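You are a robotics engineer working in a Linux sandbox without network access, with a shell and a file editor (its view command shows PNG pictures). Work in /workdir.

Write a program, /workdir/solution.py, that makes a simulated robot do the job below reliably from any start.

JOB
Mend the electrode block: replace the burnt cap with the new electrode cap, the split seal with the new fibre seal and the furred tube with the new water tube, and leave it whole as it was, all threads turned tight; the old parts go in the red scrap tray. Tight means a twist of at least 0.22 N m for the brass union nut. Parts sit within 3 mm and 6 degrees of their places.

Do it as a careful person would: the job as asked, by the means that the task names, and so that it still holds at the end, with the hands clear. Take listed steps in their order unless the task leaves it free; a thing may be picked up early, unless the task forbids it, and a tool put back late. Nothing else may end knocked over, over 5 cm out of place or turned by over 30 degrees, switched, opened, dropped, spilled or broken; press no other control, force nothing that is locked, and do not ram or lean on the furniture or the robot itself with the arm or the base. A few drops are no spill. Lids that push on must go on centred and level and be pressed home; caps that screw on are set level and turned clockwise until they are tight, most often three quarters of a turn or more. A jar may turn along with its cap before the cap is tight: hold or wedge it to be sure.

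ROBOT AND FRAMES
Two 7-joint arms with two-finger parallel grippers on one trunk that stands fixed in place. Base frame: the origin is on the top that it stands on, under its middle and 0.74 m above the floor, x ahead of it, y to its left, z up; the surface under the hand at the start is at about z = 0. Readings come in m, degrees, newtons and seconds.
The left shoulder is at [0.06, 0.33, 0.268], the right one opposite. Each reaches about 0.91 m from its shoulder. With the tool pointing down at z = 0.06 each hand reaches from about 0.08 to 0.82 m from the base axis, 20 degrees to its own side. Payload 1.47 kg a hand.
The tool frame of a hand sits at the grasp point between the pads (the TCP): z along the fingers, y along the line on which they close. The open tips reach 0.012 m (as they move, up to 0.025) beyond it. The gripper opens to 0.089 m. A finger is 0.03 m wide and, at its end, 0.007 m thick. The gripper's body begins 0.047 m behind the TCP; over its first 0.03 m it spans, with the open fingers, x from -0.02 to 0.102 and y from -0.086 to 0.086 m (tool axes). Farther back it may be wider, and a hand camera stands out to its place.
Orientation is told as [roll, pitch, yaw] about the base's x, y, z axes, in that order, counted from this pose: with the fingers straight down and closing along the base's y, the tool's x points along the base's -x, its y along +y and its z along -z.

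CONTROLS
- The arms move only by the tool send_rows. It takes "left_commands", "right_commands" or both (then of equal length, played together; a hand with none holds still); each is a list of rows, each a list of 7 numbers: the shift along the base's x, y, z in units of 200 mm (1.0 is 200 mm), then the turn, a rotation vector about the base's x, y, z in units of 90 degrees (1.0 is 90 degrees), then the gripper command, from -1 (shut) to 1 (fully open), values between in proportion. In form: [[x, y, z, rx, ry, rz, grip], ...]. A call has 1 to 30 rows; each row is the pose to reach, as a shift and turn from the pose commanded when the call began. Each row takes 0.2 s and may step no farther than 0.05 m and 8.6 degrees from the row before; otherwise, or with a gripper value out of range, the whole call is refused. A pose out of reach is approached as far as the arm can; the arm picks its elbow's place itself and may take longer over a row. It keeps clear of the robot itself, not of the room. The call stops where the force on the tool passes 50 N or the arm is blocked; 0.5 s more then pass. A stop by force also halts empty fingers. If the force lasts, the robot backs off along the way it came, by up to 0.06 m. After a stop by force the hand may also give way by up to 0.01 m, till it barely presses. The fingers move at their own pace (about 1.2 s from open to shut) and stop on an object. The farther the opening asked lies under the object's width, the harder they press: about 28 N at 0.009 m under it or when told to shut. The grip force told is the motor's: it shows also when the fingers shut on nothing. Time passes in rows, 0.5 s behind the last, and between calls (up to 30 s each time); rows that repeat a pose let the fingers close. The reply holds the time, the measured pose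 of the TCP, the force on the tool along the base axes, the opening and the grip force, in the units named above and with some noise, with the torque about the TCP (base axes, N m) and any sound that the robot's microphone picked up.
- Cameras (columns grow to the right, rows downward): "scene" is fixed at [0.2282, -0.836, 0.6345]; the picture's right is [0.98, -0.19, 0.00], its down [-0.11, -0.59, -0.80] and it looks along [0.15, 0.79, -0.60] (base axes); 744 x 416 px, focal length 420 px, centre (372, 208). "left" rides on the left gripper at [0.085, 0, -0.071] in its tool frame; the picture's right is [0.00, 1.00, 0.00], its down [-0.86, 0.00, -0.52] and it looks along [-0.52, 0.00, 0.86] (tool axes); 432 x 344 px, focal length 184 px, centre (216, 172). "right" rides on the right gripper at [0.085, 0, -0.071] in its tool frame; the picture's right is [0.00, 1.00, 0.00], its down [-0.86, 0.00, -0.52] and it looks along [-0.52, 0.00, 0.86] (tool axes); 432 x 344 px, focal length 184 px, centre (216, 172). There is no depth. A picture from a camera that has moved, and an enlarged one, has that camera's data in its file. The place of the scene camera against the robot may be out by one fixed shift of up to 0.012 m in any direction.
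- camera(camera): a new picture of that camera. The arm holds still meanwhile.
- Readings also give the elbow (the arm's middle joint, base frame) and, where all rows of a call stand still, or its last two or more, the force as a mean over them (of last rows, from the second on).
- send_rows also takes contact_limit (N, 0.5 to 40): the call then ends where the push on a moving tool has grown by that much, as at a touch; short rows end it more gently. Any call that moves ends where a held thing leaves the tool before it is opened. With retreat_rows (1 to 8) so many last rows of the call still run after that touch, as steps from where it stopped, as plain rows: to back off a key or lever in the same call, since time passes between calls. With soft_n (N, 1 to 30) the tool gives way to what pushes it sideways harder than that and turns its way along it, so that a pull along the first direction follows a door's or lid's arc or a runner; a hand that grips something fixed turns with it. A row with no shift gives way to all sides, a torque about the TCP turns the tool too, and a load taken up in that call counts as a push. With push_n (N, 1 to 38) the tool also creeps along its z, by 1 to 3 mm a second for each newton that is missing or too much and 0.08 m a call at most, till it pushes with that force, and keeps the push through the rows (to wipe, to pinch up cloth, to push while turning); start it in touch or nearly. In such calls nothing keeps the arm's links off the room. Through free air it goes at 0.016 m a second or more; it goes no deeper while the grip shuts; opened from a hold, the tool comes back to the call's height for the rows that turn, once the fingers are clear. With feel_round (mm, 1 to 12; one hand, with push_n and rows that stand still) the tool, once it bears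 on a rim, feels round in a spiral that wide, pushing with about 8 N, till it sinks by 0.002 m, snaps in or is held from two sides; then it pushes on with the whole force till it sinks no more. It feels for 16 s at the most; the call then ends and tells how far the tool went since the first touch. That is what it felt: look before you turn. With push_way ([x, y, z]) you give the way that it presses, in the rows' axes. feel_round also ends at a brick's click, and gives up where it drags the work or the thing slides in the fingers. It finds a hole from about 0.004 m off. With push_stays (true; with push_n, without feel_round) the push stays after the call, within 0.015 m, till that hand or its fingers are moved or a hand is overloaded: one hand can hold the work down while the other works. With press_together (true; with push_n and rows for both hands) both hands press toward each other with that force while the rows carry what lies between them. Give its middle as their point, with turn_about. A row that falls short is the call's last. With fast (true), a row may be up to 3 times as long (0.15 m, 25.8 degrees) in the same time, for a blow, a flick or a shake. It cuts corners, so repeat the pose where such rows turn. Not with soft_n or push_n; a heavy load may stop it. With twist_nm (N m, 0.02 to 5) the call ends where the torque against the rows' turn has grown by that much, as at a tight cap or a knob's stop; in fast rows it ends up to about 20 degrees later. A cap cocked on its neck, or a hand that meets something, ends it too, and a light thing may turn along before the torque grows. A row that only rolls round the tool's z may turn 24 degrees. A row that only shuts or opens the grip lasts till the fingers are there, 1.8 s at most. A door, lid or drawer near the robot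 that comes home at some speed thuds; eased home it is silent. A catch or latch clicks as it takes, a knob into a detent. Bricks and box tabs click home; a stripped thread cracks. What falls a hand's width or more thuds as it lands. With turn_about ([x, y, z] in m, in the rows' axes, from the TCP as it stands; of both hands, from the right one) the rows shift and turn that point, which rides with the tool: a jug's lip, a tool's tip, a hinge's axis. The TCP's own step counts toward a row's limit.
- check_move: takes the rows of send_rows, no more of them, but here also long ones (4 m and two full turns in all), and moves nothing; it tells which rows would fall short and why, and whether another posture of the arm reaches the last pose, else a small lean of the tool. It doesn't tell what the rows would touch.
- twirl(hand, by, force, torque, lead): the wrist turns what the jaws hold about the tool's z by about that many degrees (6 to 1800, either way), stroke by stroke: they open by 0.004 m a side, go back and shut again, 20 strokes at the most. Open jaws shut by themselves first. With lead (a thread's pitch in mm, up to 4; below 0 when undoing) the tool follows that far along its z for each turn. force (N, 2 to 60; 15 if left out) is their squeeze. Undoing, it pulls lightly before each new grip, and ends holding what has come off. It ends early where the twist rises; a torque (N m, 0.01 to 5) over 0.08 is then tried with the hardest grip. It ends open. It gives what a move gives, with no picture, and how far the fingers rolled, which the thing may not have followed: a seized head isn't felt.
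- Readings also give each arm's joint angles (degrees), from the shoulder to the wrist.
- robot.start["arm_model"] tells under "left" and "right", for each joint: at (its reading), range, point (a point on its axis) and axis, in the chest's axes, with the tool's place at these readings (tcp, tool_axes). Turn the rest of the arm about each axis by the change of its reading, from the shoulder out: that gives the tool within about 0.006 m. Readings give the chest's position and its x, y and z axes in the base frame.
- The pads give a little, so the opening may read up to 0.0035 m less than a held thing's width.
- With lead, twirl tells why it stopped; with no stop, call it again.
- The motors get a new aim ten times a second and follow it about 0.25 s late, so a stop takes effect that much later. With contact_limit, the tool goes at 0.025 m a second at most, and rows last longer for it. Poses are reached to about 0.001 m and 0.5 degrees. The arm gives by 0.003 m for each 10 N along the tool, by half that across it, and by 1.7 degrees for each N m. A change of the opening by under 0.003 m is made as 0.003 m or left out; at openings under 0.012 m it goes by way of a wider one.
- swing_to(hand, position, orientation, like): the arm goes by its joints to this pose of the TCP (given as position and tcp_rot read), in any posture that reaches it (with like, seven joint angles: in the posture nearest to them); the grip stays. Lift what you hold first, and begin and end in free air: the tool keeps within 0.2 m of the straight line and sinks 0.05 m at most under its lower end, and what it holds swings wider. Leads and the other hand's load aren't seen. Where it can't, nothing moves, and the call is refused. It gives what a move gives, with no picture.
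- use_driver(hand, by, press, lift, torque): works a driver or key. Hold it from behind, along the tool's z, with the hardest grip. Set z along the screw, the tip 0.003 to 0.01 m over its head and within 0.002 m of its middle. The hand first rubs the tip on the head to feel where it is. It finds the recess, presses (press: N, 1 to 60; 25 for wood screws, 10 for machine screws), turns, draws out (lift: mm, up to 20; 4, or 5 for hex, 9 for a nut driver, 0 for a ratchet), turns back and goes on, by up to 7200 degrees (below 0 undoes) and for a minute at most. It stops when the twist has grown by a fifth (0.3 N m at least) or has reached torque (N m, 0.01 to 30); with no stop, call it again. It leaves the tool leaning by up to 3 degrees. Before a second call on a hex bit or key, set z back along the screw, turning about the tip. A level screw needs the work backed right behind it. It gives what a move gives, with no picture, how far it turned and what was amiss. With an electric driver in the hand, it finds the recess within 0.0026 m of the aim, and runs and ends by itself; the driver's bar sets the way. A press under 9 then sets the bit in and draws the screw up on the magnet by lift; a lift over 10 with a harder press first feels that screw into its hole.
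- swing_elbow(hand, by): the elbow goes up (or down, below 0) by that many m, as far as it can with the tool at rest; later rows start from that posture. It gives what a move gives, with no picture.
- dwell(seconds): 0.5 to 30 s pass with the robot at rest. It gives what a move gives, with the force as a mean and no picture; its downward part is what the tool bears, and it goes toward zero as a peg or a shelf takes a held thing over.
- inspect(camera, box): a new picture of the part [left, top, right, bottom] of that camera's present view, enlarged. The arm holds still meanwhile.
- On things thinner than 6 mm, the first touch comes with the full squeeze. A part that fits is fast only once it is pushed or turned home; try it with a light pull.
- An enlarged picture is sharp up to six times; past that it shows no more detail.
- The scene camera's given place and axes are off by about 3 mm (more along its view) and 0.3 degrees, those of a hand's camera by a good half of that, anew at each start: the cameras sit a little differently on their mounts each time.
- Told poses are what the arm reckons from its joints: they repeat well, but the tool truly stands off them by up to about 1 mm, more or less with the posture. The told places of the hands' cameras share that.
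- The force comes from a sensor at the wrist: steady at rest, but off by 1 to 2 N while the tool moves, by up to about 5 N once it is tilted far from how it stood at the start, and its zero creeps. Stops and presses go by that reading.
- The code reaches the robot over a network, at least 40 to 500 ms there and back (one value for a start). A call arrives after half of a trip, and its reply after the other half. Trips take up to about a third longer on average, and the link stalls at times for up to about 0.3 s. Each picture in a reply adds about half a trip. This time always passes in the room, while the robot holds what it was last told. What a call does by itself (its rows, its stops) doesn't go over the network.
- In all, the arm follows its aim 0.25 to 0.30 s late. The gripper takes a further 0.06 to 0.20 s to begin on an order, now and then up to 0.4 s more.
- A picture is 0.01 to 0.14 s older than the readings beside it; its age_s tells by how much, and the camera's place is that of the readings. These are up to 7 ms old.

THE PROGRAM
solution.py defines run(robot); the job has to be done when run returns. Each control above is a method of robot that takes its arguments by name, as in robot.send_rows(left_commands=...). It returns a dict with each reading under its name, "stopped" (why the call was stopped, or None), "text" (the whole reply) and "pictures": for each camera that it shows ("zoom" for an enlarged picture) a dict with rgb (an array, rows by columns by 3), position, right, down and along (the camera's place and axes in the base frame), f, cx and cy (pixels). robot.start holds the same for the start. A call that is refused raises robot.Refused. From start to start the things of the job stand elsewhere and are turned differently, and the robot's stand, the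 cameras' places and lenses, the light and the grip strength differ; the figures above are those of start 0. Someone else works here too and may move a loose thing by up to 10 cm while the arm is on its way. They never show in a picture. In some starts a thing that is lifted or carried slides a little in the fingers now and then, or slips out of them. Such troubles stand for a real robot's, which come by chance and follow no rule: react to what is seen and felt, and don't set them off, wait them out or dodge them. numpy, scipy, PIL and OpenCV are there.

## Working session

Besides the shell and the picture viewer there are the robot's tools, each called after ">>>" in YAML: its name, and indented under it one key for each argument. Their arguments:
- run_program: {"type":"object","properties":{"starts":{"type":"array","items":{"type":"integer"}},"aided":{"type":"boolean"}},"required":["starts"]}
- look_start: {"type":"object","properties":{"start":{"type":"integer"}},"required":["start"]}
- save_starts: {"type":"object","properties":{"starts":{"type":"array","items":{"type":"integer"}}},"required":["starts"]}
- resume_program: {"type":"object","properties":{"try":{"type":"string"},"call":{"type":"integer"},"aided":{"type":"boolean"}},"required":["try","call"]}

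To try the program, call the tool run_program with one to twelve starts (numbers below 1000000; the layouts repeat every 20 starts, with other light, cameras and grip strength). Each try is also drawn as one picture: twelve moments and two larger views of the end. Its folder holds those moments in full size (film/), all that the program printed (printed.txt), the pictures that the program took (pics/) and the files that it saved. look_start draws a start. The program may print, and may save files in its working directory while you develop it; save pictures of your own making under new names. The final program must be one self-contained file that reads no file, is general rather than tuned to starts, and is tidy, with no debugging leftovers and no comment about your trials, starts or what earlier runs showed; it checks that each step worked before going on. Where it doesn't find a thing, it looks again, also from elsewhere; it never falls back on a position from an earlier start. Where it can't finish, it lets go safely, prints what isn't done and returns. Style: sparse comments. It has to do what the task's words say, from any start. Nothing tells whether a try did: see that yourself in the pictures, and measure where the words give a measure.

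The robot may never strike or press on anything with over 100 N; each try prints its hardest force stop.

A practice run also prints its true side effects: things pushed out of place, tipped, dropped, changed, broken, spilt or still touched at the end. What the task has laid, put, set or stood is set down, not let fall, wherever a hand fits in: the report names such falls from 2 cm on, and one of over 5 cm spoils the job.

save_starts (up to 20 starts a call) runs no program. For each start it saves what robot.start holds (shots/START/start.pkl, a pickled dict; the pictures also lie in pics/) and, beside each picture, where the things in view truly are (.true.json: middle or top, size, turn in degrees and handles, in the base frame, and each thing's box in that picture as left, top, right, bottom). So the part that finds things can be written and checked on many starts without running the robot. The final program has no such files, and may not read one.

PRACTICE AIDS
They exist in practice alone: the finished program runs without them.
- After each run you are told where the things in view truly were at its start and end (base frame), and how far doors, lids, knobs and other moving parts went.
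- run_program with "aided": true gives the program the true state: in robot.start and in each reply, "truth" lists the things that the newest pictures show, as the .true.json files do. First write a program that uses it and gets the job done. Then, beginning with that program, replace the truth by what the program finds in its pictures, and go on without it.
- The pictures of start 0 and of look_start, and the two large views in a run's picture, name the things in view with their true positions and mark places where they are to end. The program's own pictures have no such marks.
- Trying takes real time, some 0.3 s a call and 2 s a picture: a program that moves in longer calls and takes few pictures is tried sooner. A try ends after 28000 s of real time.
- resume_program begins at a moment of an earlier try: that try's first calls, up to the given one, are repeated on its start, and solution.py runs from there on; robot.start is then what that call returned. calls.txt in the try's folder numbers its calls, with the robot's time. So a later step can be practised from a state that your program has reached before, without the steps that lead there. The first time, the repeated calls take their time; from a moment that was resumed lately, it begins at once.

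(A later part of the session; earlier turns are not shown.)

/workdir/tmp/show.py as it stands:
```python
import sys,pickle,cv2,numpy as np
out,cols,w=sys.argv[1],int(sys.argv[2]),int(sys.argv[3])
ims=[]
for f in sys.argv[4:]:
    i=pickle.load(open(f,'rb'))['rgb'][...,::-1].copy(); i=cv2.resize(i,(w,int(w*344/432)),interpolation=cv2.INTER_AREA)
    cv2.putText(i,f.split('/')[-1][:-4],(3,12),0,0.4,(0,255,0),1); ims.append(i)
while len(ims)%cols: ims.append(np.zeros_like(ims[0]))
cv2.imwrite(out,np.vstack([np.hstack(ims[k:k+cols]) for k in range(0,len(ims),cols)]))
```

>>> run_program:
  starts: [0,1,6,8,12]
  aided: true

```text
start 0: the program ran to its end; ended at 1285 s after 708 calls; force stops 0; side effects: none; picture: runs/053_start0/film.png
truly, at the start (base frame, m): electrode shank middle [0.35, 0.005, 0.081], turned -90.0 degrees; fibre seal middle [0.266, 0.318, 0.028], turned -116.0 degrees; electrode shank middle [0.35, -0.065, 0.081], turned -90.0 degrees; water tube middle [0.35, 0.211, 0.032], turned -116.0 degrees; electrode shank middle [0.35, -0.135, 0.081], turned -90.0 degrees; electrode shank middle [0.35, -0.205, 0.081], turned -90.0 degrees; brass union nut middle [0.35, 0.005, 0.065], turned -90.0 degrees; electrode cap middle [0.211, 0.051, 0.011], turned -7.0 degrees; brass union nut middle [0.35, -0.065, 0.065], turned -90.0 degrees; electrode cap middle [0.35, -0.065, 0.117], turned -90.0 degrees; brass union nut middle [0.35, -0.135, 0.065], turned -90.0 degrees; electrode cap middle [0.35, -0.135, 0.117], turned -90.0 degrees; brass union nut middle [0.35, -0.205, 0.065], turned -90.0 degrees; electrode cap middle [0.35, -0.205, 0.117], turned -90.0 degrees; burnt cap middle [0.35, 0.005, 0.117], turned -90.0 degrees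; scrap tray top [0.257, -0.368, 0.004], turned -117.0 degrees
truly, at the end (base frame, m): electrode shank middle [0.35, 0.005, 0.081], turned -90.0 degrees; electrode shank middle [0.35, -0.065, 0.081], turned -131.0 degrees; water tube middle [0.35, -0.135, 0.056], turned -10.0 degrees; fibre seal middle [0.35, -0.135, 0.064], turned -90.0 degrees; electrode shank middle [0.35, -0.135, 0.081], turned -91.0 degrees; electrode shank middle [0.35, -0.205, 0.081], turned -90.0 degrees; brass union nut middle [0.35, 0.005, 0.065], turned -90.0 degrees; electrode cap middle [0.35, 0.005, 0.117], turned 6.0 degrees; brass union nut middle [0.35, -0.065, 0.065], turned 143.0 degrees; electrode cap middle [0.35, -0.065, 0.117], turned -131.0 degrees; brass union nut middle [0.35, -0.135, 0.065], turned 144.0 degrees; electrode cap middle [0.35, -0.135, 0.117], turned -91.0 degrees; brass union nut middle [0.35, -0.205, 0.065], turned -90.0 degrees; electrode cap middle [0.35, -0.205, 0.117], turned -90.0 degrees
[62s c33 p10] SLIP burnt cap [ 382.28 -238.37  174.95] 0.0 22.6
Trying again: own drop of the burnt cap.
[91s c48 p17] NOTE take burnt cap [ 386. -192.   22.] [ 0.04 -0.95  0.3 ] [-102.    0.    0.]
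[102s c52 p17] NOTE rake burnt cap [ 385.82 -191.82   32.16] [1. 0. 0.] [ 0.77 -0.64  0.  ] [ 397.1 -197.5   22.7] [-1.6  1.   3.4]
[109s c56 p17] NOTE rake burnt cap [ 385.82 -191.82   32.16] [1. 0. 0.] [ 0.77 -0.64  0.  ] [ 401.8 -201.7   22.6] [-1.9  1.1  3.9]
[116s c60 p17] NOTE rake burnt cap [ 385.82 -191.82   32.16] [1. 0. 0.] [ 0.77 -0.64  0.  ] [ 410.6 -209.5   21.8] [ 0.4 -0.2  1.4]
Trying again: the burnt cap lay too close to a wall.
[147s c75 p24] NOTE take burnt cap [ 443. -235.    9.] [ 0.63 -0.77 -0.12] [-51.   0.   0.]
[336s c181 p45] SLIP split seal [ 368.24 -125.29  161.19] 0.0 17.1
Trying again: own drop of the split seal.
[515s c281 p80] SLIP seal [375.22 116.61 154.67] 0.0 22.8
Trying again: own drop of the seal.
[584s c324 p91] SLIP shank [371.99   2.23 151.96] 0.0 21.3
Trying again: own drop of the shank.
[620s c340 p98] NOTE take shank [441.  32.  13.] [ 0.97  0.22 -0.1 ] [-8.  0.  0.]
[653s c356 p101] NOTE take shank [223.  84.  12.] [ 0.83  0.55 -0.1 ] [34. 45. -0.]
[888s c486 p113] SLIP furred tube [ 331.26 -341.2   156.67] 0.0 22.7
Trying again: own drop of the furred tube.
[942s c520 p121] SLIP tube [375.14 -64.87 151.69] 0.0 22.2
Trying again: own drop of the tube.
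[1015s c559 p140] NOTE take tube [564.  42.   0.] [-0.19  0.98  0.  ] [101.   0.   0.]
Trying again: the fingers met something at the tube.
[1096s c598 p157] NOTE take tube [493. 196.   4.] [0.96 0.27 0.  ] [18.  0.  0.]
[1130s c617 p160] NOTE take tube [223.  85.   2.] [ 0.67  0.74 -0.02] [48. 45.  0.]
The block is mended.

start 1: the program ran to its end; ended at 1004 s after 548 calls; force stops 2, the hardest at 58 N; side effects: none; picture: runs/053_start1/film.png
truly, at the start (base frame, m): electrode shank middle [0.4, 0.155, 0.081], turned -90.0 degrees; fibre seal middle [0.225, 0.451, 0.028], turned -104.0 degrees; electrode shank middle [0.4, 0.085, 0.081], turned -90.0 degrees; water tube middle [0.328, 0.362, 0.032], turned -104.0 degrees; electrode shank middle [0.4, 0.015, 0.081], turned -90.0 degrees; electrode shank middle [0.4, -0.055, 0.081], turned -90.0 degrees; brass union nut middle [0.4, 0.155, 0.065], turned -90.0 degrees; electrode cap middle [0.508, -0.042, 0.011], turned 115.0 degrees; brass union nut middle [0.4, 0.085, 0.065], turned -90.0 degrees; electrode cap middle [0.4, 0.085, 0.117], turned -90.0 degrees; brass union nut middle [0.4, 0.015, 0.065], turned -90.0 degrees; electrode cap middle [0.4, 0.015, 0.117], turned -90.0 degrees; brass union nut middle [0.4, -0.055, 0.065], turned -90.0 degrees; electrode cap middle [0.4, -0.055, 0.117], turned -90.0 degrees; burnt cap middle [0.4, 0.155, 0.117], turned -90.0 degrees; scrap tray top [0.367, -0.247, 0.004], turned -109.0 degrees
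truly, at the end (base frame, m): electrode shank middle [0.4, 0.155, 0.081], turned -90.0 degrees; electrode shank middle [0.4, 0.084, 0.081], turned -102.0 degrees; water tube middle [0.398, 0.293, 0.022], turned -157.0 degrees; fibre seal middle [0.399, 0.015, 0.064], turned -90.0 degrees; electrode shank middle [0.363, 0.286, 0.04], turned -61.0 degrees; electrode shank middle [0.4, -0.055, 0.081], turned -90.0 degrees; brass union nut middle [0.4, 0.155, 0.065], turned -90.0 degrees; electrode cap middle [0.4, 0.155, 0.117], turned 88.0 degrees; brass union nut middle [0.4, 0.085, 0.065], turned -110.0 degrees; electrode cap middle [0.4, 0.084, 0.117], turned -102.0 degrees; brass union nut middle [0.284, 0.012, 0.011], turned 108.0 degrees; electrode cap middle [0.355, 0.284, 0.075], turned -61.0 degrees; brass union nut middle [0.4, -0.055, 0.065], turned -90.0 degrees; electrode cap middle [0.4, -0.055, 0.117], turned -90.0 degrees; burnt cap middle [0.395, -0.228, 0.014], turned 109.0 degrees; split seal middle [0.371, -0.287, 0.006], turned -97.0 degrees
[66s c38 p10] SLIP burnt cap [ 393.58 -141.08  178.26] 0.0 22.7
Trying again: own drop of the burnt cap.
[116s c65 p23] NOTE take burnt cap [500. -63.   9.] [-0.16  0.98 -0.1 ] [-79.   0.   0.]
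[185s c108 p34] SLIP new cap [495.71   5.4  152.03] 0.0 21.6
Trying again: own drop of the new cap.
[381s c215 p53] SLIP seal [279.08 428.88 153.56] 0.0 22.5
Trying again: own drop of the seal.
[437s c251 p62] NOTE slid shank [0.89 1.32 2.1 ] [-1.02 -0.08] 0.62
[463s c267 p63] SLIP nut [374.86  81.16 151.68] 0.0 22.4
Trying again: own drop of the nut.
[503s c288 p72] NOTE take nut [283. -23.  18.] [-0.4   0.92  0.  ] [112.   0.   0.]
[543s c307 p75] NOTE take nut [219. -99.  18.] [-0.92  0.4  -0.  ] [-25.   0.   0.]
[578s c326 p78] NOTE take nut [162. -39.  18.] [ 0.97 -0.24  0.  ] [-14.  45.  -0.]
[795s c435 p88] SLIP furred tube [ 389.74 -128.07  153.28] 0.0 23.1
Trying again: own drop of the furred tube.
[854s c472 p96] SLIP tube [376.84 300.76 151.07] 0.0 22.5
Trying again: own drop of the tube.
[869s c481 p100] NOTE take tube [400. 295.  22.] [-0.41  0.91 -0.01] [114.   0.   0.]
Trying again: the fingers met something at the tube.
[884s c488 p103] NOTE take tube [400. 295.  21.] [-0.41  0.91 -0.  ] [119.   0.   0.]
Trying again: the fingers met something at the tube.
[899s c495 p106] NOTE take tube [399. 295.  22.] [-0.41  0.91 -0.01] [99.  0.  0.]
Trying again: the fingers met something at the tube.
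[913s c503 p109] NOTE take tube [399. 295.  21.] [-0.41  0.91 -0.01] [139.   0.   0.]
Trying again: the fingers met something at the tube.
[931s c511 p112] NOTE take tube [399. 294.  22.] [-0.4   0.91 -0.  ] [99.  0.  0.]
Trying again: the fingers met something at the tube.
[946s c519 p115] NOTE take tube [399. 295.  21.] [-0.41  0.91 -0.  ] [139.   0.   0.]
Trying again: the fingers met something at the tube.
[962s c527 p118] NOTE take tube [399. 294.  22.] [-0.41  0.91 -0.01] [119.   0.   0.]
Trying again: the fingers met something at the tube.
[980s c535 p121] NOTE take tube [398. 294.  22.] [-0.4   0.92 -0.01] [89.  0.  0.]
Trying again: the fingers met something at the tube.
[995s c543 p124] NOTE take tube [397. 293.  21.] [-0.4   0.92 -0.  ] [149.   0.   0.]
Stopped: the fingers met something at the tube.
Not done: the furred tube is not replaced.
Not done: socket 3 is not closed and tight.

start 6: the program ran to its end; ended at 1942 s after 1008 calls; force stops 0; side effects: block burnt was dropped, not set down; picture: runs/053_start6/film.png
truly, at the start (base frame, m): electrode shank middle [0.35, 0.205, 0.081], turned -90.0 degrees; fibre seal middle [0.26, 0.5, 0.028], turned -95.0 degrees; electrode shank middle [0.35, 0.135, 0.081], turned -90.0 degrees; water tube middle [0.377, 0.43, 0.032], turned -95.0 degrees; electrode shank middle [0.35, 0.065, 0.081], turned -90.0 degrees; electrode shank middle [0.35, -0.005, 0.081], turned -90.0 degrees; brass union nut middle [0.35, 0.205, 0.065], turned -90.0 degrees; electrode cap middle [0.101, 0.175, 0.011], turned -65.0 degrees; brass union nut middle [0.35, 0.135, 0.065], turned -90.0 degrees; electrode cap middle [0.35, 0.135, 0.117], turned -90.0 degrees; brass union nut middle [0.35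, 0.065, 0.065], turned -90.0 degrees; electrode cap middle [0.35, 0.065, 0.117], turned -90.0 degrees; brass union nut middle [0.35, -0.005, 0.065], turned -90.0 degrees; electrode cap middle [0.35, -0.005, 0.117], turned -90.0 degrees; burnt cap middle [0.35, 0.205, 0.117], turned -90.0 degrees; scrap tray top [0.243, -0.22, 0.004], turned -77.0 degrees
truly, at the end (base frame, m): electrode shank middle [0.35, 0.205, 0.081], turned -90.0 degrees; electrode shank middle [0.35, 0.134, 0.081], turned -116.0 degrees; electrode shank middle [0.35, 0.064, 0.081], turned -122.0 degrees; electrode shank middle [0.35, -0.005, 0.081], turned -90.0 degrees; brass union nut middle [0.35, 0.205, 0.065], turned -90.0 degrees; electrode cap middle [0.35, 0.205, 0.117], turned -1.0 degrees; brass union nut middle [0.35, 0.135, 0.065], turned 130.0 degrees; electrode cap middle [0.35, 0.134, 0.117], turned -116.0 degrees; brass union nut middle [0.35, 0.065, 0.065], turned 131.0 degrees; electrode cap middle [0.35, 0.064, 0.117], turned -122.0 degrees; brass union nut middle [0.35, -0.005, 0.065], turned -90.0 degrees; electrode cap middle [0.35, -0.005, 0.117], turned -90.0 degrees; burnt cap middle [0.423, -0.04, 0.01], turned 71.0 degrees; split seal middle [0.251, -0.181, 0.006], turned -53.0 degrees; furred tube middle [0.266, -0.241, 0.03], turned -96.0 degrees; scrap tray top [0.243, -0.219, 0.004], turned -77.0 degrees
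[61s c35 p10] SLIP burnt cap [365.04  20.13 169.83] 0.0 21.6
Trying again: own drop of the burnt cap.
Trying again: the fingers met something at the burnt cap.
[828s c415 p127] SLIP new cap [241.96 143.67 152.49] 0.0 22.5
Trying again: own drop of the new cap.
[844s c425 p131] NOTE take new cap [229. 166.   9.] [ 0.5  -0.86 -0.13] [121.   0.   0.]
[874s c442 p134] NOTE take new cap [150.  96.   9.] [ 0.81  0.57 -0.13] [35. 45. -0.]
[1012s c506 p142] SLIP shank [431.41 364.48  94.07] 0.0 20.8
Trying again: own drop of the shank.
[1061s c540 p147] SLIP split seal [341.09 -82.23 179.45] 0.0 20.7
Trying again: own drop of the split seal.
[1265s c645 p179] SLIP seal [260.02 500.27 153.6 ] 0.0 22.0
Trying again: own drop of the seal.
[1310s c677 p185] SLIP shank [431.12 329.53 151.61] 0.0 21.0
Trying again: own drop of the shank.
[1343s c692 p192] NOTE take shank [375. 285.  12.] [-0.95  0.29 -0.1 ] [162.   0.   0.]
[1360s c700 p192] NOTE lowered shank True [ 0.35 -1.09  3.27]
[1381s c710 p195] NOTE take shank [164.  80.  12.] [ 0.77  0.63 -0.1 ] [39. 45.  0.]
[1654s c852 p210] SLIP tube [401.42 370.16 151.49] 0.0 22.2
Trying again: own drop of the tube.
[1670s c860 p214] NOTE take tube [392. 354.  21.] [-0.04  1.   -0.01] [89.  0.  0.]
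Trying again: the fingers met something at the tube.
[1687s c868 p217] NOTE take tube [391. 354.  21.] [-0.04  1.   -0.01] [79.  0.  0.]
[1719s c885 p220] NOTE take tube [150. -12.   2.] [ 0.87  0.49 -0.01] [29. 45.  0.]
[1800s c925 p225] SLIP shank [432.99 260.29 151.58] 0.0 20.9
Trying again: own drop of the shank.
The block is mended.
Not done: the burnt cap is not set down in the scrap tray.

start 8: the program ran to its end; ended at 2210 s after 1148 calls; force stops 1, the hardest at 50 N; side effects: none; picture: runs/053_start8/film.png
truly, at the start (base frame, m): electrode shank middle [0.4, 0.155, 0.081], turned -90.0 degrees; fibre seal middle [0.329, 0.439, 0.028], turned -86.0 degrees; electrode shank middle [0.4, 0.085, 0.081], turned -90.0 degrees; water tube middle [0.455, 0.387, 0.032], turned -86.0 degrees; electrode shank middle [0.4, 0.015, 0.081], turned -90.0 degrees; electrode shank middle [0.4, -0.055, 0.081], turned -90.0 degrees; brass union nut middle [0.4, 0.155, 0.065], turned -90.0 degrees; electrode cap middle [0.17, 0.376, 0.011], turned -38.0 degrees; brass union nut middle [0.4, 0.085, 0.065], turned -90.0 degrees; electrode cap middle [0.4, 0.085, 0.117], turned -90.0 degrees; brass union nut middle [0.4, 0.015, 0.065], turned -90.0 degrees; electrode cap middle [0.4, 0.015, 0.117], turned -90.0 degrees; brass union nut middle [0.4, -0.055, 0.065], turned -90.0 degrees; electrode cap middle [0.4, -0.055, 0.117], turned -90.0 degrees; burnt cap middle [0.4, 0.155, 0.117], turned -90.0 degrees; scrap tray top [0.233, -0.185, 0.004], turned -94.0 degrees
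truly, at the end (base frame, m): electrode shank middle [0.4, 0.155, 0.081], turned -90.0 degrees; electrode shank middle [0.4, 0.085, 0.081], turned -98.0 degrees; water tube middle [0.436, 0.076, 0.038], turned -157.0 degrees; fibre seal middle [0.399, 0.016, 0.064], turned -90.0 degrees; electrode shank middle [0.519, 0.33, 0.04], turned -68.0 degrees; electrode shank middle [0.4, -0.055, 0.081], turned -90.0 degrees; brass union nut middle [0.4, 0.155, 0.065], turned -90.0 degrees; electrode cap middle [0.4, 0.155, 0.118], turned 148.0 degrees; brass union nut middle [0.4, 0.085, 0.065], turned 130.0 degrees; electrode cap middle [0.4, 0.085, 0.117], turned -98.0 degrees; brass union nut middle [0.281, 0.011, 0.011], turned 108.0 degrees; electrode cap middle [0.519, 0.33, 0.075], turned -68.0 degrees; brass union nut middle [0.4, -0.055, 0.065], turned -90.0 degrees; electrode cap middle [0.4, -0.055, 0.117], turned -90.0 degrees; burnt cap middle [0.251, -0.152, 0.015], turned -157.0 degrees; split seal middle [0.248, -0.206, 0.006], turned -77.0 degrees
[63s c36 p10] SLIP burnt cap [323.37 -72.93 181.19] 0.0 22.4
Trying again: own drop of the burnt cap.
[153s c88 p25] SLIP new cap [296.21 371.94 154.12] 0.0 22.5
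Trying again: own drop of the new cap.
[180s c104 p32] NOTE take new cap [264. 457.  11.] [ 0.  0. -1.] [-178.    0.    0.]
[205s c118 p35] NOTE take new cap [223. 541.  11.] [ 0.  0. -1.] [-30.  45.   0.]
[225s c124 p35] NOTE lowered new cap True [-0.2  -0.09  3.15]
[244s c134 p38] NOTE take new cap [182. 540.   9.] [ 0.72 -0.68 -0.16] [-43.  45.   0.]
[376s c197 p48] SLIP nut [326.38  80.12 151.7 ] 0.0 22.5
Trying again: own drop of the nut.
[406s c213 p55] NOTE take nut [246.  83.  10.] [ 0.  0. -1.] [-120.   45.    0.]
[449s c235 p58] NOTE take nut [241. 154.  18.] [ 0.47  0.88 -0.01] [62. 45.  0.]
[527s c283 p63] SLIP split seal [399.96  85.14 154.84] 0.0 20.1
Trying again: own drop of the split seal.
[837s c455 p88] SLIP tube [399.95  16.82 152.87] 0.0 22.9
Trying again: own drop of the tube.
[1232s c649 p168] NOTE take tube [415. 220.   3.] [-1.  0.  0.] [-172.    0.    0.]
[1243s c653 p168] NOTE rake tube [415.4  220.22   7.2 ] [0. 1. 0.] [0.5  0.87 0.  ] [420.  237.8   0. ] [-1.2 -0.4  3.2]
[1250s c657 p168] NOTE rake tube [415.4  220.22   7.2 ] [0. 1. 0.] [0.5  0.87 0.  ] [422.5 242.6   0.1] [-0.9 -0.6  2.8]
[1256s c661 p168] NOTE rake tube [415.4  220.22   7.2 ] [0. 1. 0.] [0.5  0.87 0.  ] [429.6 254.3  -0.1] [-1.5 -0.3  2.8]
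Trying again: the tube lay too close to a wall.
[1445s c756 p209] NOTE take tube [ 553. -199.    2.] [-0.  1.  0.] [103.   9.   0.]
Trying again: the fingers met something at the tube.
[1465s c766 p213] NOTE take tube [ 553. -200.    2.] [-0.  1. -0.] [103.   9.   0.]
Trying again: the fingers met something at the tube.
[1484s c776 p217] NOTE take tube [ 553. -228.    2.] [-0.  1. -0.] [102.  12.   0.]
Trying again: the fingers met something at the tube.
[1511s c790 p221] NOTE take tube [ 554. -240.   19.] [-0.    1.   -0.02] [-104.    0.    0.]
Trying again: the fingers met something at the tube.
[1597s c831 p235] NOTE take tube [ 522. -347.    5.] [ 1.  0. -0.] [18.  0.  0.]
Trying again: the fingers met something at the tube.
Trying again: the tube was not between the fingers.
Trying again: the tube was not between the fingers.
[2202s c1144 p355] NOTE take tube [637.  25.  11.] [-0.16  0.99  0.01] [87.  0.  0.]
Stopped: the fingers met something at the tube.
Not done: the furred tube is not replaced.
Not done: socket 3 is not closed and tight.

start 12: the program ran to its end; ended at 1155 s after 543 calls; force stops 0; side effects: none; picture: runs/053_start12/film.png
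truly, at the start (base frame, m): electrode shank middle [0.35, 0.105, 0.081], turned -90.0 degrees; fibre seal middle [0.279, 0.351, 0.028], turned -78.0 degrees; electrode shank middle [0.35, 0.035, 0.081], turned -90.0 degrees; water tube middle [0.41, 0.316, 0.032], turned -78.0 degrees; electrode shank middle [0.35, -0.035, 0.081], turned -90.0 degrees; electrode shank middle [0.35, -0.105, 0.081], turned -90.0 degrees; brass union nut middle [0.35, 0.105, 0.065], turned -90.0 degrees; electrode cap middle [0.117, 0.207, 0.011], turned 13.0 degrees; brass union nut middle [0.35, 0.035, 0.065], turned -90.0 degrees; electrode cap middle [0.35, 0.035, 0.117], turned -90.0 degrees; brass union nut middle [0.35, -0.035, 0.065], turned -90.0 degrees; electrode cap middle [0.35, -0.035, 0.117], turned -90.0 degrees; brass union nut middle [0.35, -0.105, 0.065], turned -90.0 degrees; electrode cap middle [0.35, -0.105, 0.117], turned -90.0 degrees; burnt cap middle [0.35, 0.105, 0.117], turned -90.0 degrees; scrap tray top [0.289, -0.349, 0.004], turned -58.0 degrees
truly, at the end (base frame, m): electrode shank middle [0.35, 0.105, 0.081], turned -90.0 degrees; electrode shank middle [0.35, 0.035, 0.081], turned -99.0 degrees; water tube middle [0.35, -0.035, 0.056], turned -127.0 degrees; electrode shank middle [0.35, -0.035, 0.081], turned -98.0 degrees; electrode shank middle [0.35, -0.105, 0.081], turned -90.0 degrees; brass union nut middle [0.35, 0.105, 0.065], turned -90.0 degrees; electrode cap middle [0.35, 0.105, 0.117], turned -91.0 degrees; brass union nut middle [0.35, 0.035, 0.065], turned 156.0 degrees; electrode cap middle [0.35, 0.035, 0.117], turned -99.0 degrees; brass union nut middle [0.35, -0.035, 0.065], turned 31.0 degrees; electrode cap middle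 [0.35, -0.035, 0.117], turned -98.0 degrees; brass union nut middle [0.35, -0.105, 0.065], turned -90.0 degrees; electrode cap middle [0.35, -0.105, 0.117], turned -90.0 degrees
[135s c66 p21] SLIP new cap [134.51 172.99 108.63] 0.0 22.4
Trying again: the new cap slipped.
[169s c83 p28] NOTE take new cap [147. 249.   9.] [ 0.19 -0.97 -0.17] [109. -21.   0.]
[208s c102 p31] NOTE take new cap [199. 120.   9.] [ 0.67  0.73 -0.12] [48. 45. -0.]
[388s c182 p42] SLIP split seal [395.77 -86.05 166.42] 0.0 22.0
Trying again: own drop of the split seal.
[587s c277 p68] SLIP nut [351.    34.26 152.11] 0.0 22.7
Trying again: own drop of the nut.
[637s c302 p77] NOTE take nut [191. 118.  18.] [0.83 0.56 0.  ] [34. 45.  0.]
[818s c382 p83] SLIP nut [275.03  -9.62 152.6 ] 0.0 22.6
Trying again: own drop of the nut.
The block is mended.
```

```bash
cd /workdir && grep "grip<" runs/053_start1/moves.txt | awk '$1>480 && $1<525' | cut -c1-270 | sed 's/stopped in row/STOP/; s/(left hand): the force on the tool//' | head -14; grep -n "passed\|50 N" runs/053_start1/moves.txt runs/053_start8/moves.txt | cut -c1-260; grep -v hyp runs/053_start6/log.txt | sed -n 7,16p | cut -c1-170; ls runs/053_start6 | sed -n 12,24p | tr '\n' ' '; ls runs/053_start8 | sed -n 89,98p | tr '\n' ' '
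```

```text
runs/053_start1/moves.txt:381:482 870.6 l send<follow<follow<move (2, ([  0.14,  -0.21, -37.  ])) {} -> [412.6 293.1  99.3] [  0.2   0.7 114.2] F [-1.3  0.   0. ] w 0.0239 0.0 j [  4  -9   2 151   2  38 -61] stopped in row 2 (left hand): the force on the tool 
runs/053_start1/moves.txt:385:489 885.4 l send<follow<follow<move (2, ([  0.03,   0.23, -37.4 ])) {} -> [410.7 292.7  97.4] [ -0.1   0.8 118.9] F [-3.2 -0.1 -2.5] w 0.0239 0.0 j [  4 -10   2 152   2  37 -56] stopped in row 2 (left hand): the force on the tool 
runs/053_start8/moves.txt:789:1145 2203.6 l send<follow<follow<move (1, ([  3.56,  -2.83, -27.2 ])) {} -> [635.4  23.9  72.7] [ 0.1 -0.3 87. ] F [1.1 0.9 1.1] w 0.0237 0.0 j [ 31  45  -4  77   4  58 -67] stopped in row 1 (left hand): the force on the tool pass
[57s c33 p10] send_rows ['heard: thud']
[61s c35 p10] SLIP burnt cap [365.04  20.13 169.83] 0.0 21.6
[68s c41 p13] recognise burnt cap [365.05  20.11  56.  ] (array([369.74,  33.61,  45.67]), array([ 0.01, -0.02,  1.  ]), np.float64(0.8934422950703522))
[75s c43 p14] locate [369.95  33.2   45.7 ] off [ 0.21 -0.41  0.03] q 0.8
[75s c43 p14]    colour burnt cap 0.91
[84s c49 p16] recognise burnt cap [369.95  33.2   56.  ] None
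[108s c60 p20] recognise burnt cap [313.07 -66.9   14.06] None
[125s c70 p24] recognise burnt cap [319.14 126.34  50.26] (array([307.67, 126.36,  26.59]), array([ 0.01, -0.98,  0.19]), np.float64(0.6096422055255936))
[132s c72 p25] locate [303.91 126.41  26.64] off [-3.76  0.05  0.05] q 0.22
[132s c72 p25]    colour burnt cap 0.53
011_catch.pkl 012_both_sides.pkl 013_both_sides.pkl 014_confirm.pkl 015_both_sides.pkl 016_both_sides.pkl 017_leads.pkl 018_view_from.pkl 019_both_sides.pkl 020_both_sides.pkl 021_view_from.pkl 022_view_from.pkl 023_both_sides.pkl 088_confirm.pkl 089_catch.pkl 090_confirm.pkl 091_both_sides.pkl 092_both_sides.pkl 093_leads.pkl 094_both_sides.pkl 095_both_sides.pkl 096_confirm.pkl 097_both_sides.pkl 
```

```bash
cd /workdir && sed -n '/^48[1-3] \|^49[5-7] \|^50[3-5] /p' runs/053_start1/moves.txt | cut -c1-175; sed -n '/^4[3-6] /p' runs/053_start6/moves.txt | cut -c1-190; grep -v hyp runs/053_start8/log.txt | grep "c4[5-9][0-9] " | cut -c1-170; python tmp/show.py tmp/a.png 3 480 runs/053_start1/10[03]_*.pkl runs/053_start6/014_*.pkl runs/053_start6/01[78]_*.pkl runs/053_start8/09[13-5]_*.pkl
```

```text
482 870.6 l send<follow<follow<move (2, ([  0.14,  -0.21, -37.  ])) {} -> [412.6 293.1  99.3] [  0.2   0.7 114.2] F [-1.3  0.   0. ] w 0.0239 0.0 j [  4  -9   2 151   2  38 -6
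483 873.0 l send<follow<follow<travel (9, ([-12.96,   1.69,  78.7 ])) {} -> [400.9 294.4 179.9] [-0.9  0.3 83.9] F [-0.9  0.   0.7] w 0.0601 0.0 j [  9 -22  -3 147  -1  54 -89
496 900.3 l send<follow<follow<move (2, ([  0.31,   1.01, -37.3 ])) {} -> [400.  295.5  69.1] [-0.4  0.1 99.1] F [-0.3 -0.2  0.8] w 0.0239 0.1 j [  8  -7  -2 155   0  32 -75] 
497 901.8 l send<follow<follow<move (6, ([ -0.59,  -0.59, -25.5 ])) {'contact_limit': 6} -> [400.3 295.1  60.4] [-0.2  0.  99.1] F [0.7 0.  0.9] w 0.0236 0.1 j [  8  -5  -2 15
504 914.7 l send<follow<follow<move (2, ([  0.1 ,   0.56, -36.2 ])) {} -> [398.9 294.9  69.6] [  0.    0.  139.1] F [-1.5  0.   0.5] w 0.0236 0.1 j [  0  -7   6 155   1  32 -3
505 916.6 l send<follow<follow<move (6, ([  0.1 ,  -0.34, -26.  ])) {'contact_limit': 6} -> [401.4 293.3  54. ] [ -0.3   0.4 139.1] F [ 1.4 -0.6  1.5] w 0.0236 0.0 j [  0  -4 
44 76.6 r send<follow<follow<move (2, ([ -2.18,  -5.32, -31.8 ])) {} -> [368.9  28.6 101.2] [  -0.1    0.1 -105.2] F [-0.3  0.6  0.2] w 0.036 0.1 j [ 37  11  13 126  -3  43 -23] 
45 77.7 r send<follow<follow<move (6, ([ -0.28,  -0.22, -28.1 ])) {'contact_limit': 6} -> [369.3  28.5 100.4] [  -0.1    0.2 -105.3] F [-0.1 -0.4  1. ] w 0.036 0.0 j [ 36  11  13 126  -3  43
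46 81.2 r send<follow<follow<travel (14, ([ 0.65,  4.7 , 77.6 ])) {} -> [369.2  33.3 177.8] [  0.4  -0.3 -40.8] F [-0.2  0.2 -0.3] w 0.06 0.0 j [ 34   4  16 121  -2  55 -88] 
[827s c450 p88] grip tube 0.0075 28.4 [0. 0. 1.] [68.39  0.    0.  ]
[833s c453 p88] send_rows ['heard: thud']
[837s c455 p88] SLIP tube [399.95  16.82 152.87] 0.0 22.9
[840s c459 p90] locate [401.95  16.31  29.89] off [ 2.01  0.19 -0.  ] q 0.25
[840s c459 p90]    colour tube 0.0
[843s c463 p92] recognise tube [399.99  16.74  66.  ] None
[857s c470 p95] recognise tube [353.75  16.6   16.16] (array([335.31,  25.29,   7.91]), array([ 0.29, -0.27,  0.92]), np.float64(0.6027911832232766))
[868s c473 p96] locate [340.66  28.7    7.91] off [ 5.36  3.41 -0.  ] q 0.19
[868s c473 p96]    colour tube 0.44
[874s c477 p98] recognise tube [353.69 -52.07  16.36] (array([353.42, -55.44,   4.62]), array([0.27, 0.19, 0.94]), np.float64(0.7066240836882297))
[884s c479 p99] locate [353.24 -53.14   4.62] off [-0.18  2.31  0.  ] q 0.17
[884s c479 p99]    colour tube 0.46
[888s c483 p101] recognise tube [353.86  85.94  16.18] (array([348.86,  86.39,   6.24]), array([-0.18, -0.24,  0.95]), np.float64(0.6634341371979242))
[897s c485 p102] locate [352.65  79.47   6.24] off [ 3.79 -6.92  0.  ] q 0.39
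[897s c485 p102]    colour tube 0.9
[898s c487 p103] locate [352.51  78.39   6.24] off [-0.13 -1.08  0.  ] q 0.19
[898s c487 p103]    colour tube 0.92
[903s c491 p105] recognise tube [ 339.05 -103.     16.55] (array([ 340.32, -118.58,    5.77]), array([1., 0., 0.]), np.float64(0.6260317522249644))
[914s c494 p106] locate [ 338.59 -117.24    5.77] off [-1.73  1.34 -0.  ] q 0.34
[914s c494 p106]    colour tube 1.0
[919s c498 p108] recognise tube [ 452.61 -118.81    4.67] (array([ 450.54, -111.87,    4.29]), array([-0.,  1., -0.]), np.float64(0.6226323366353783))
```

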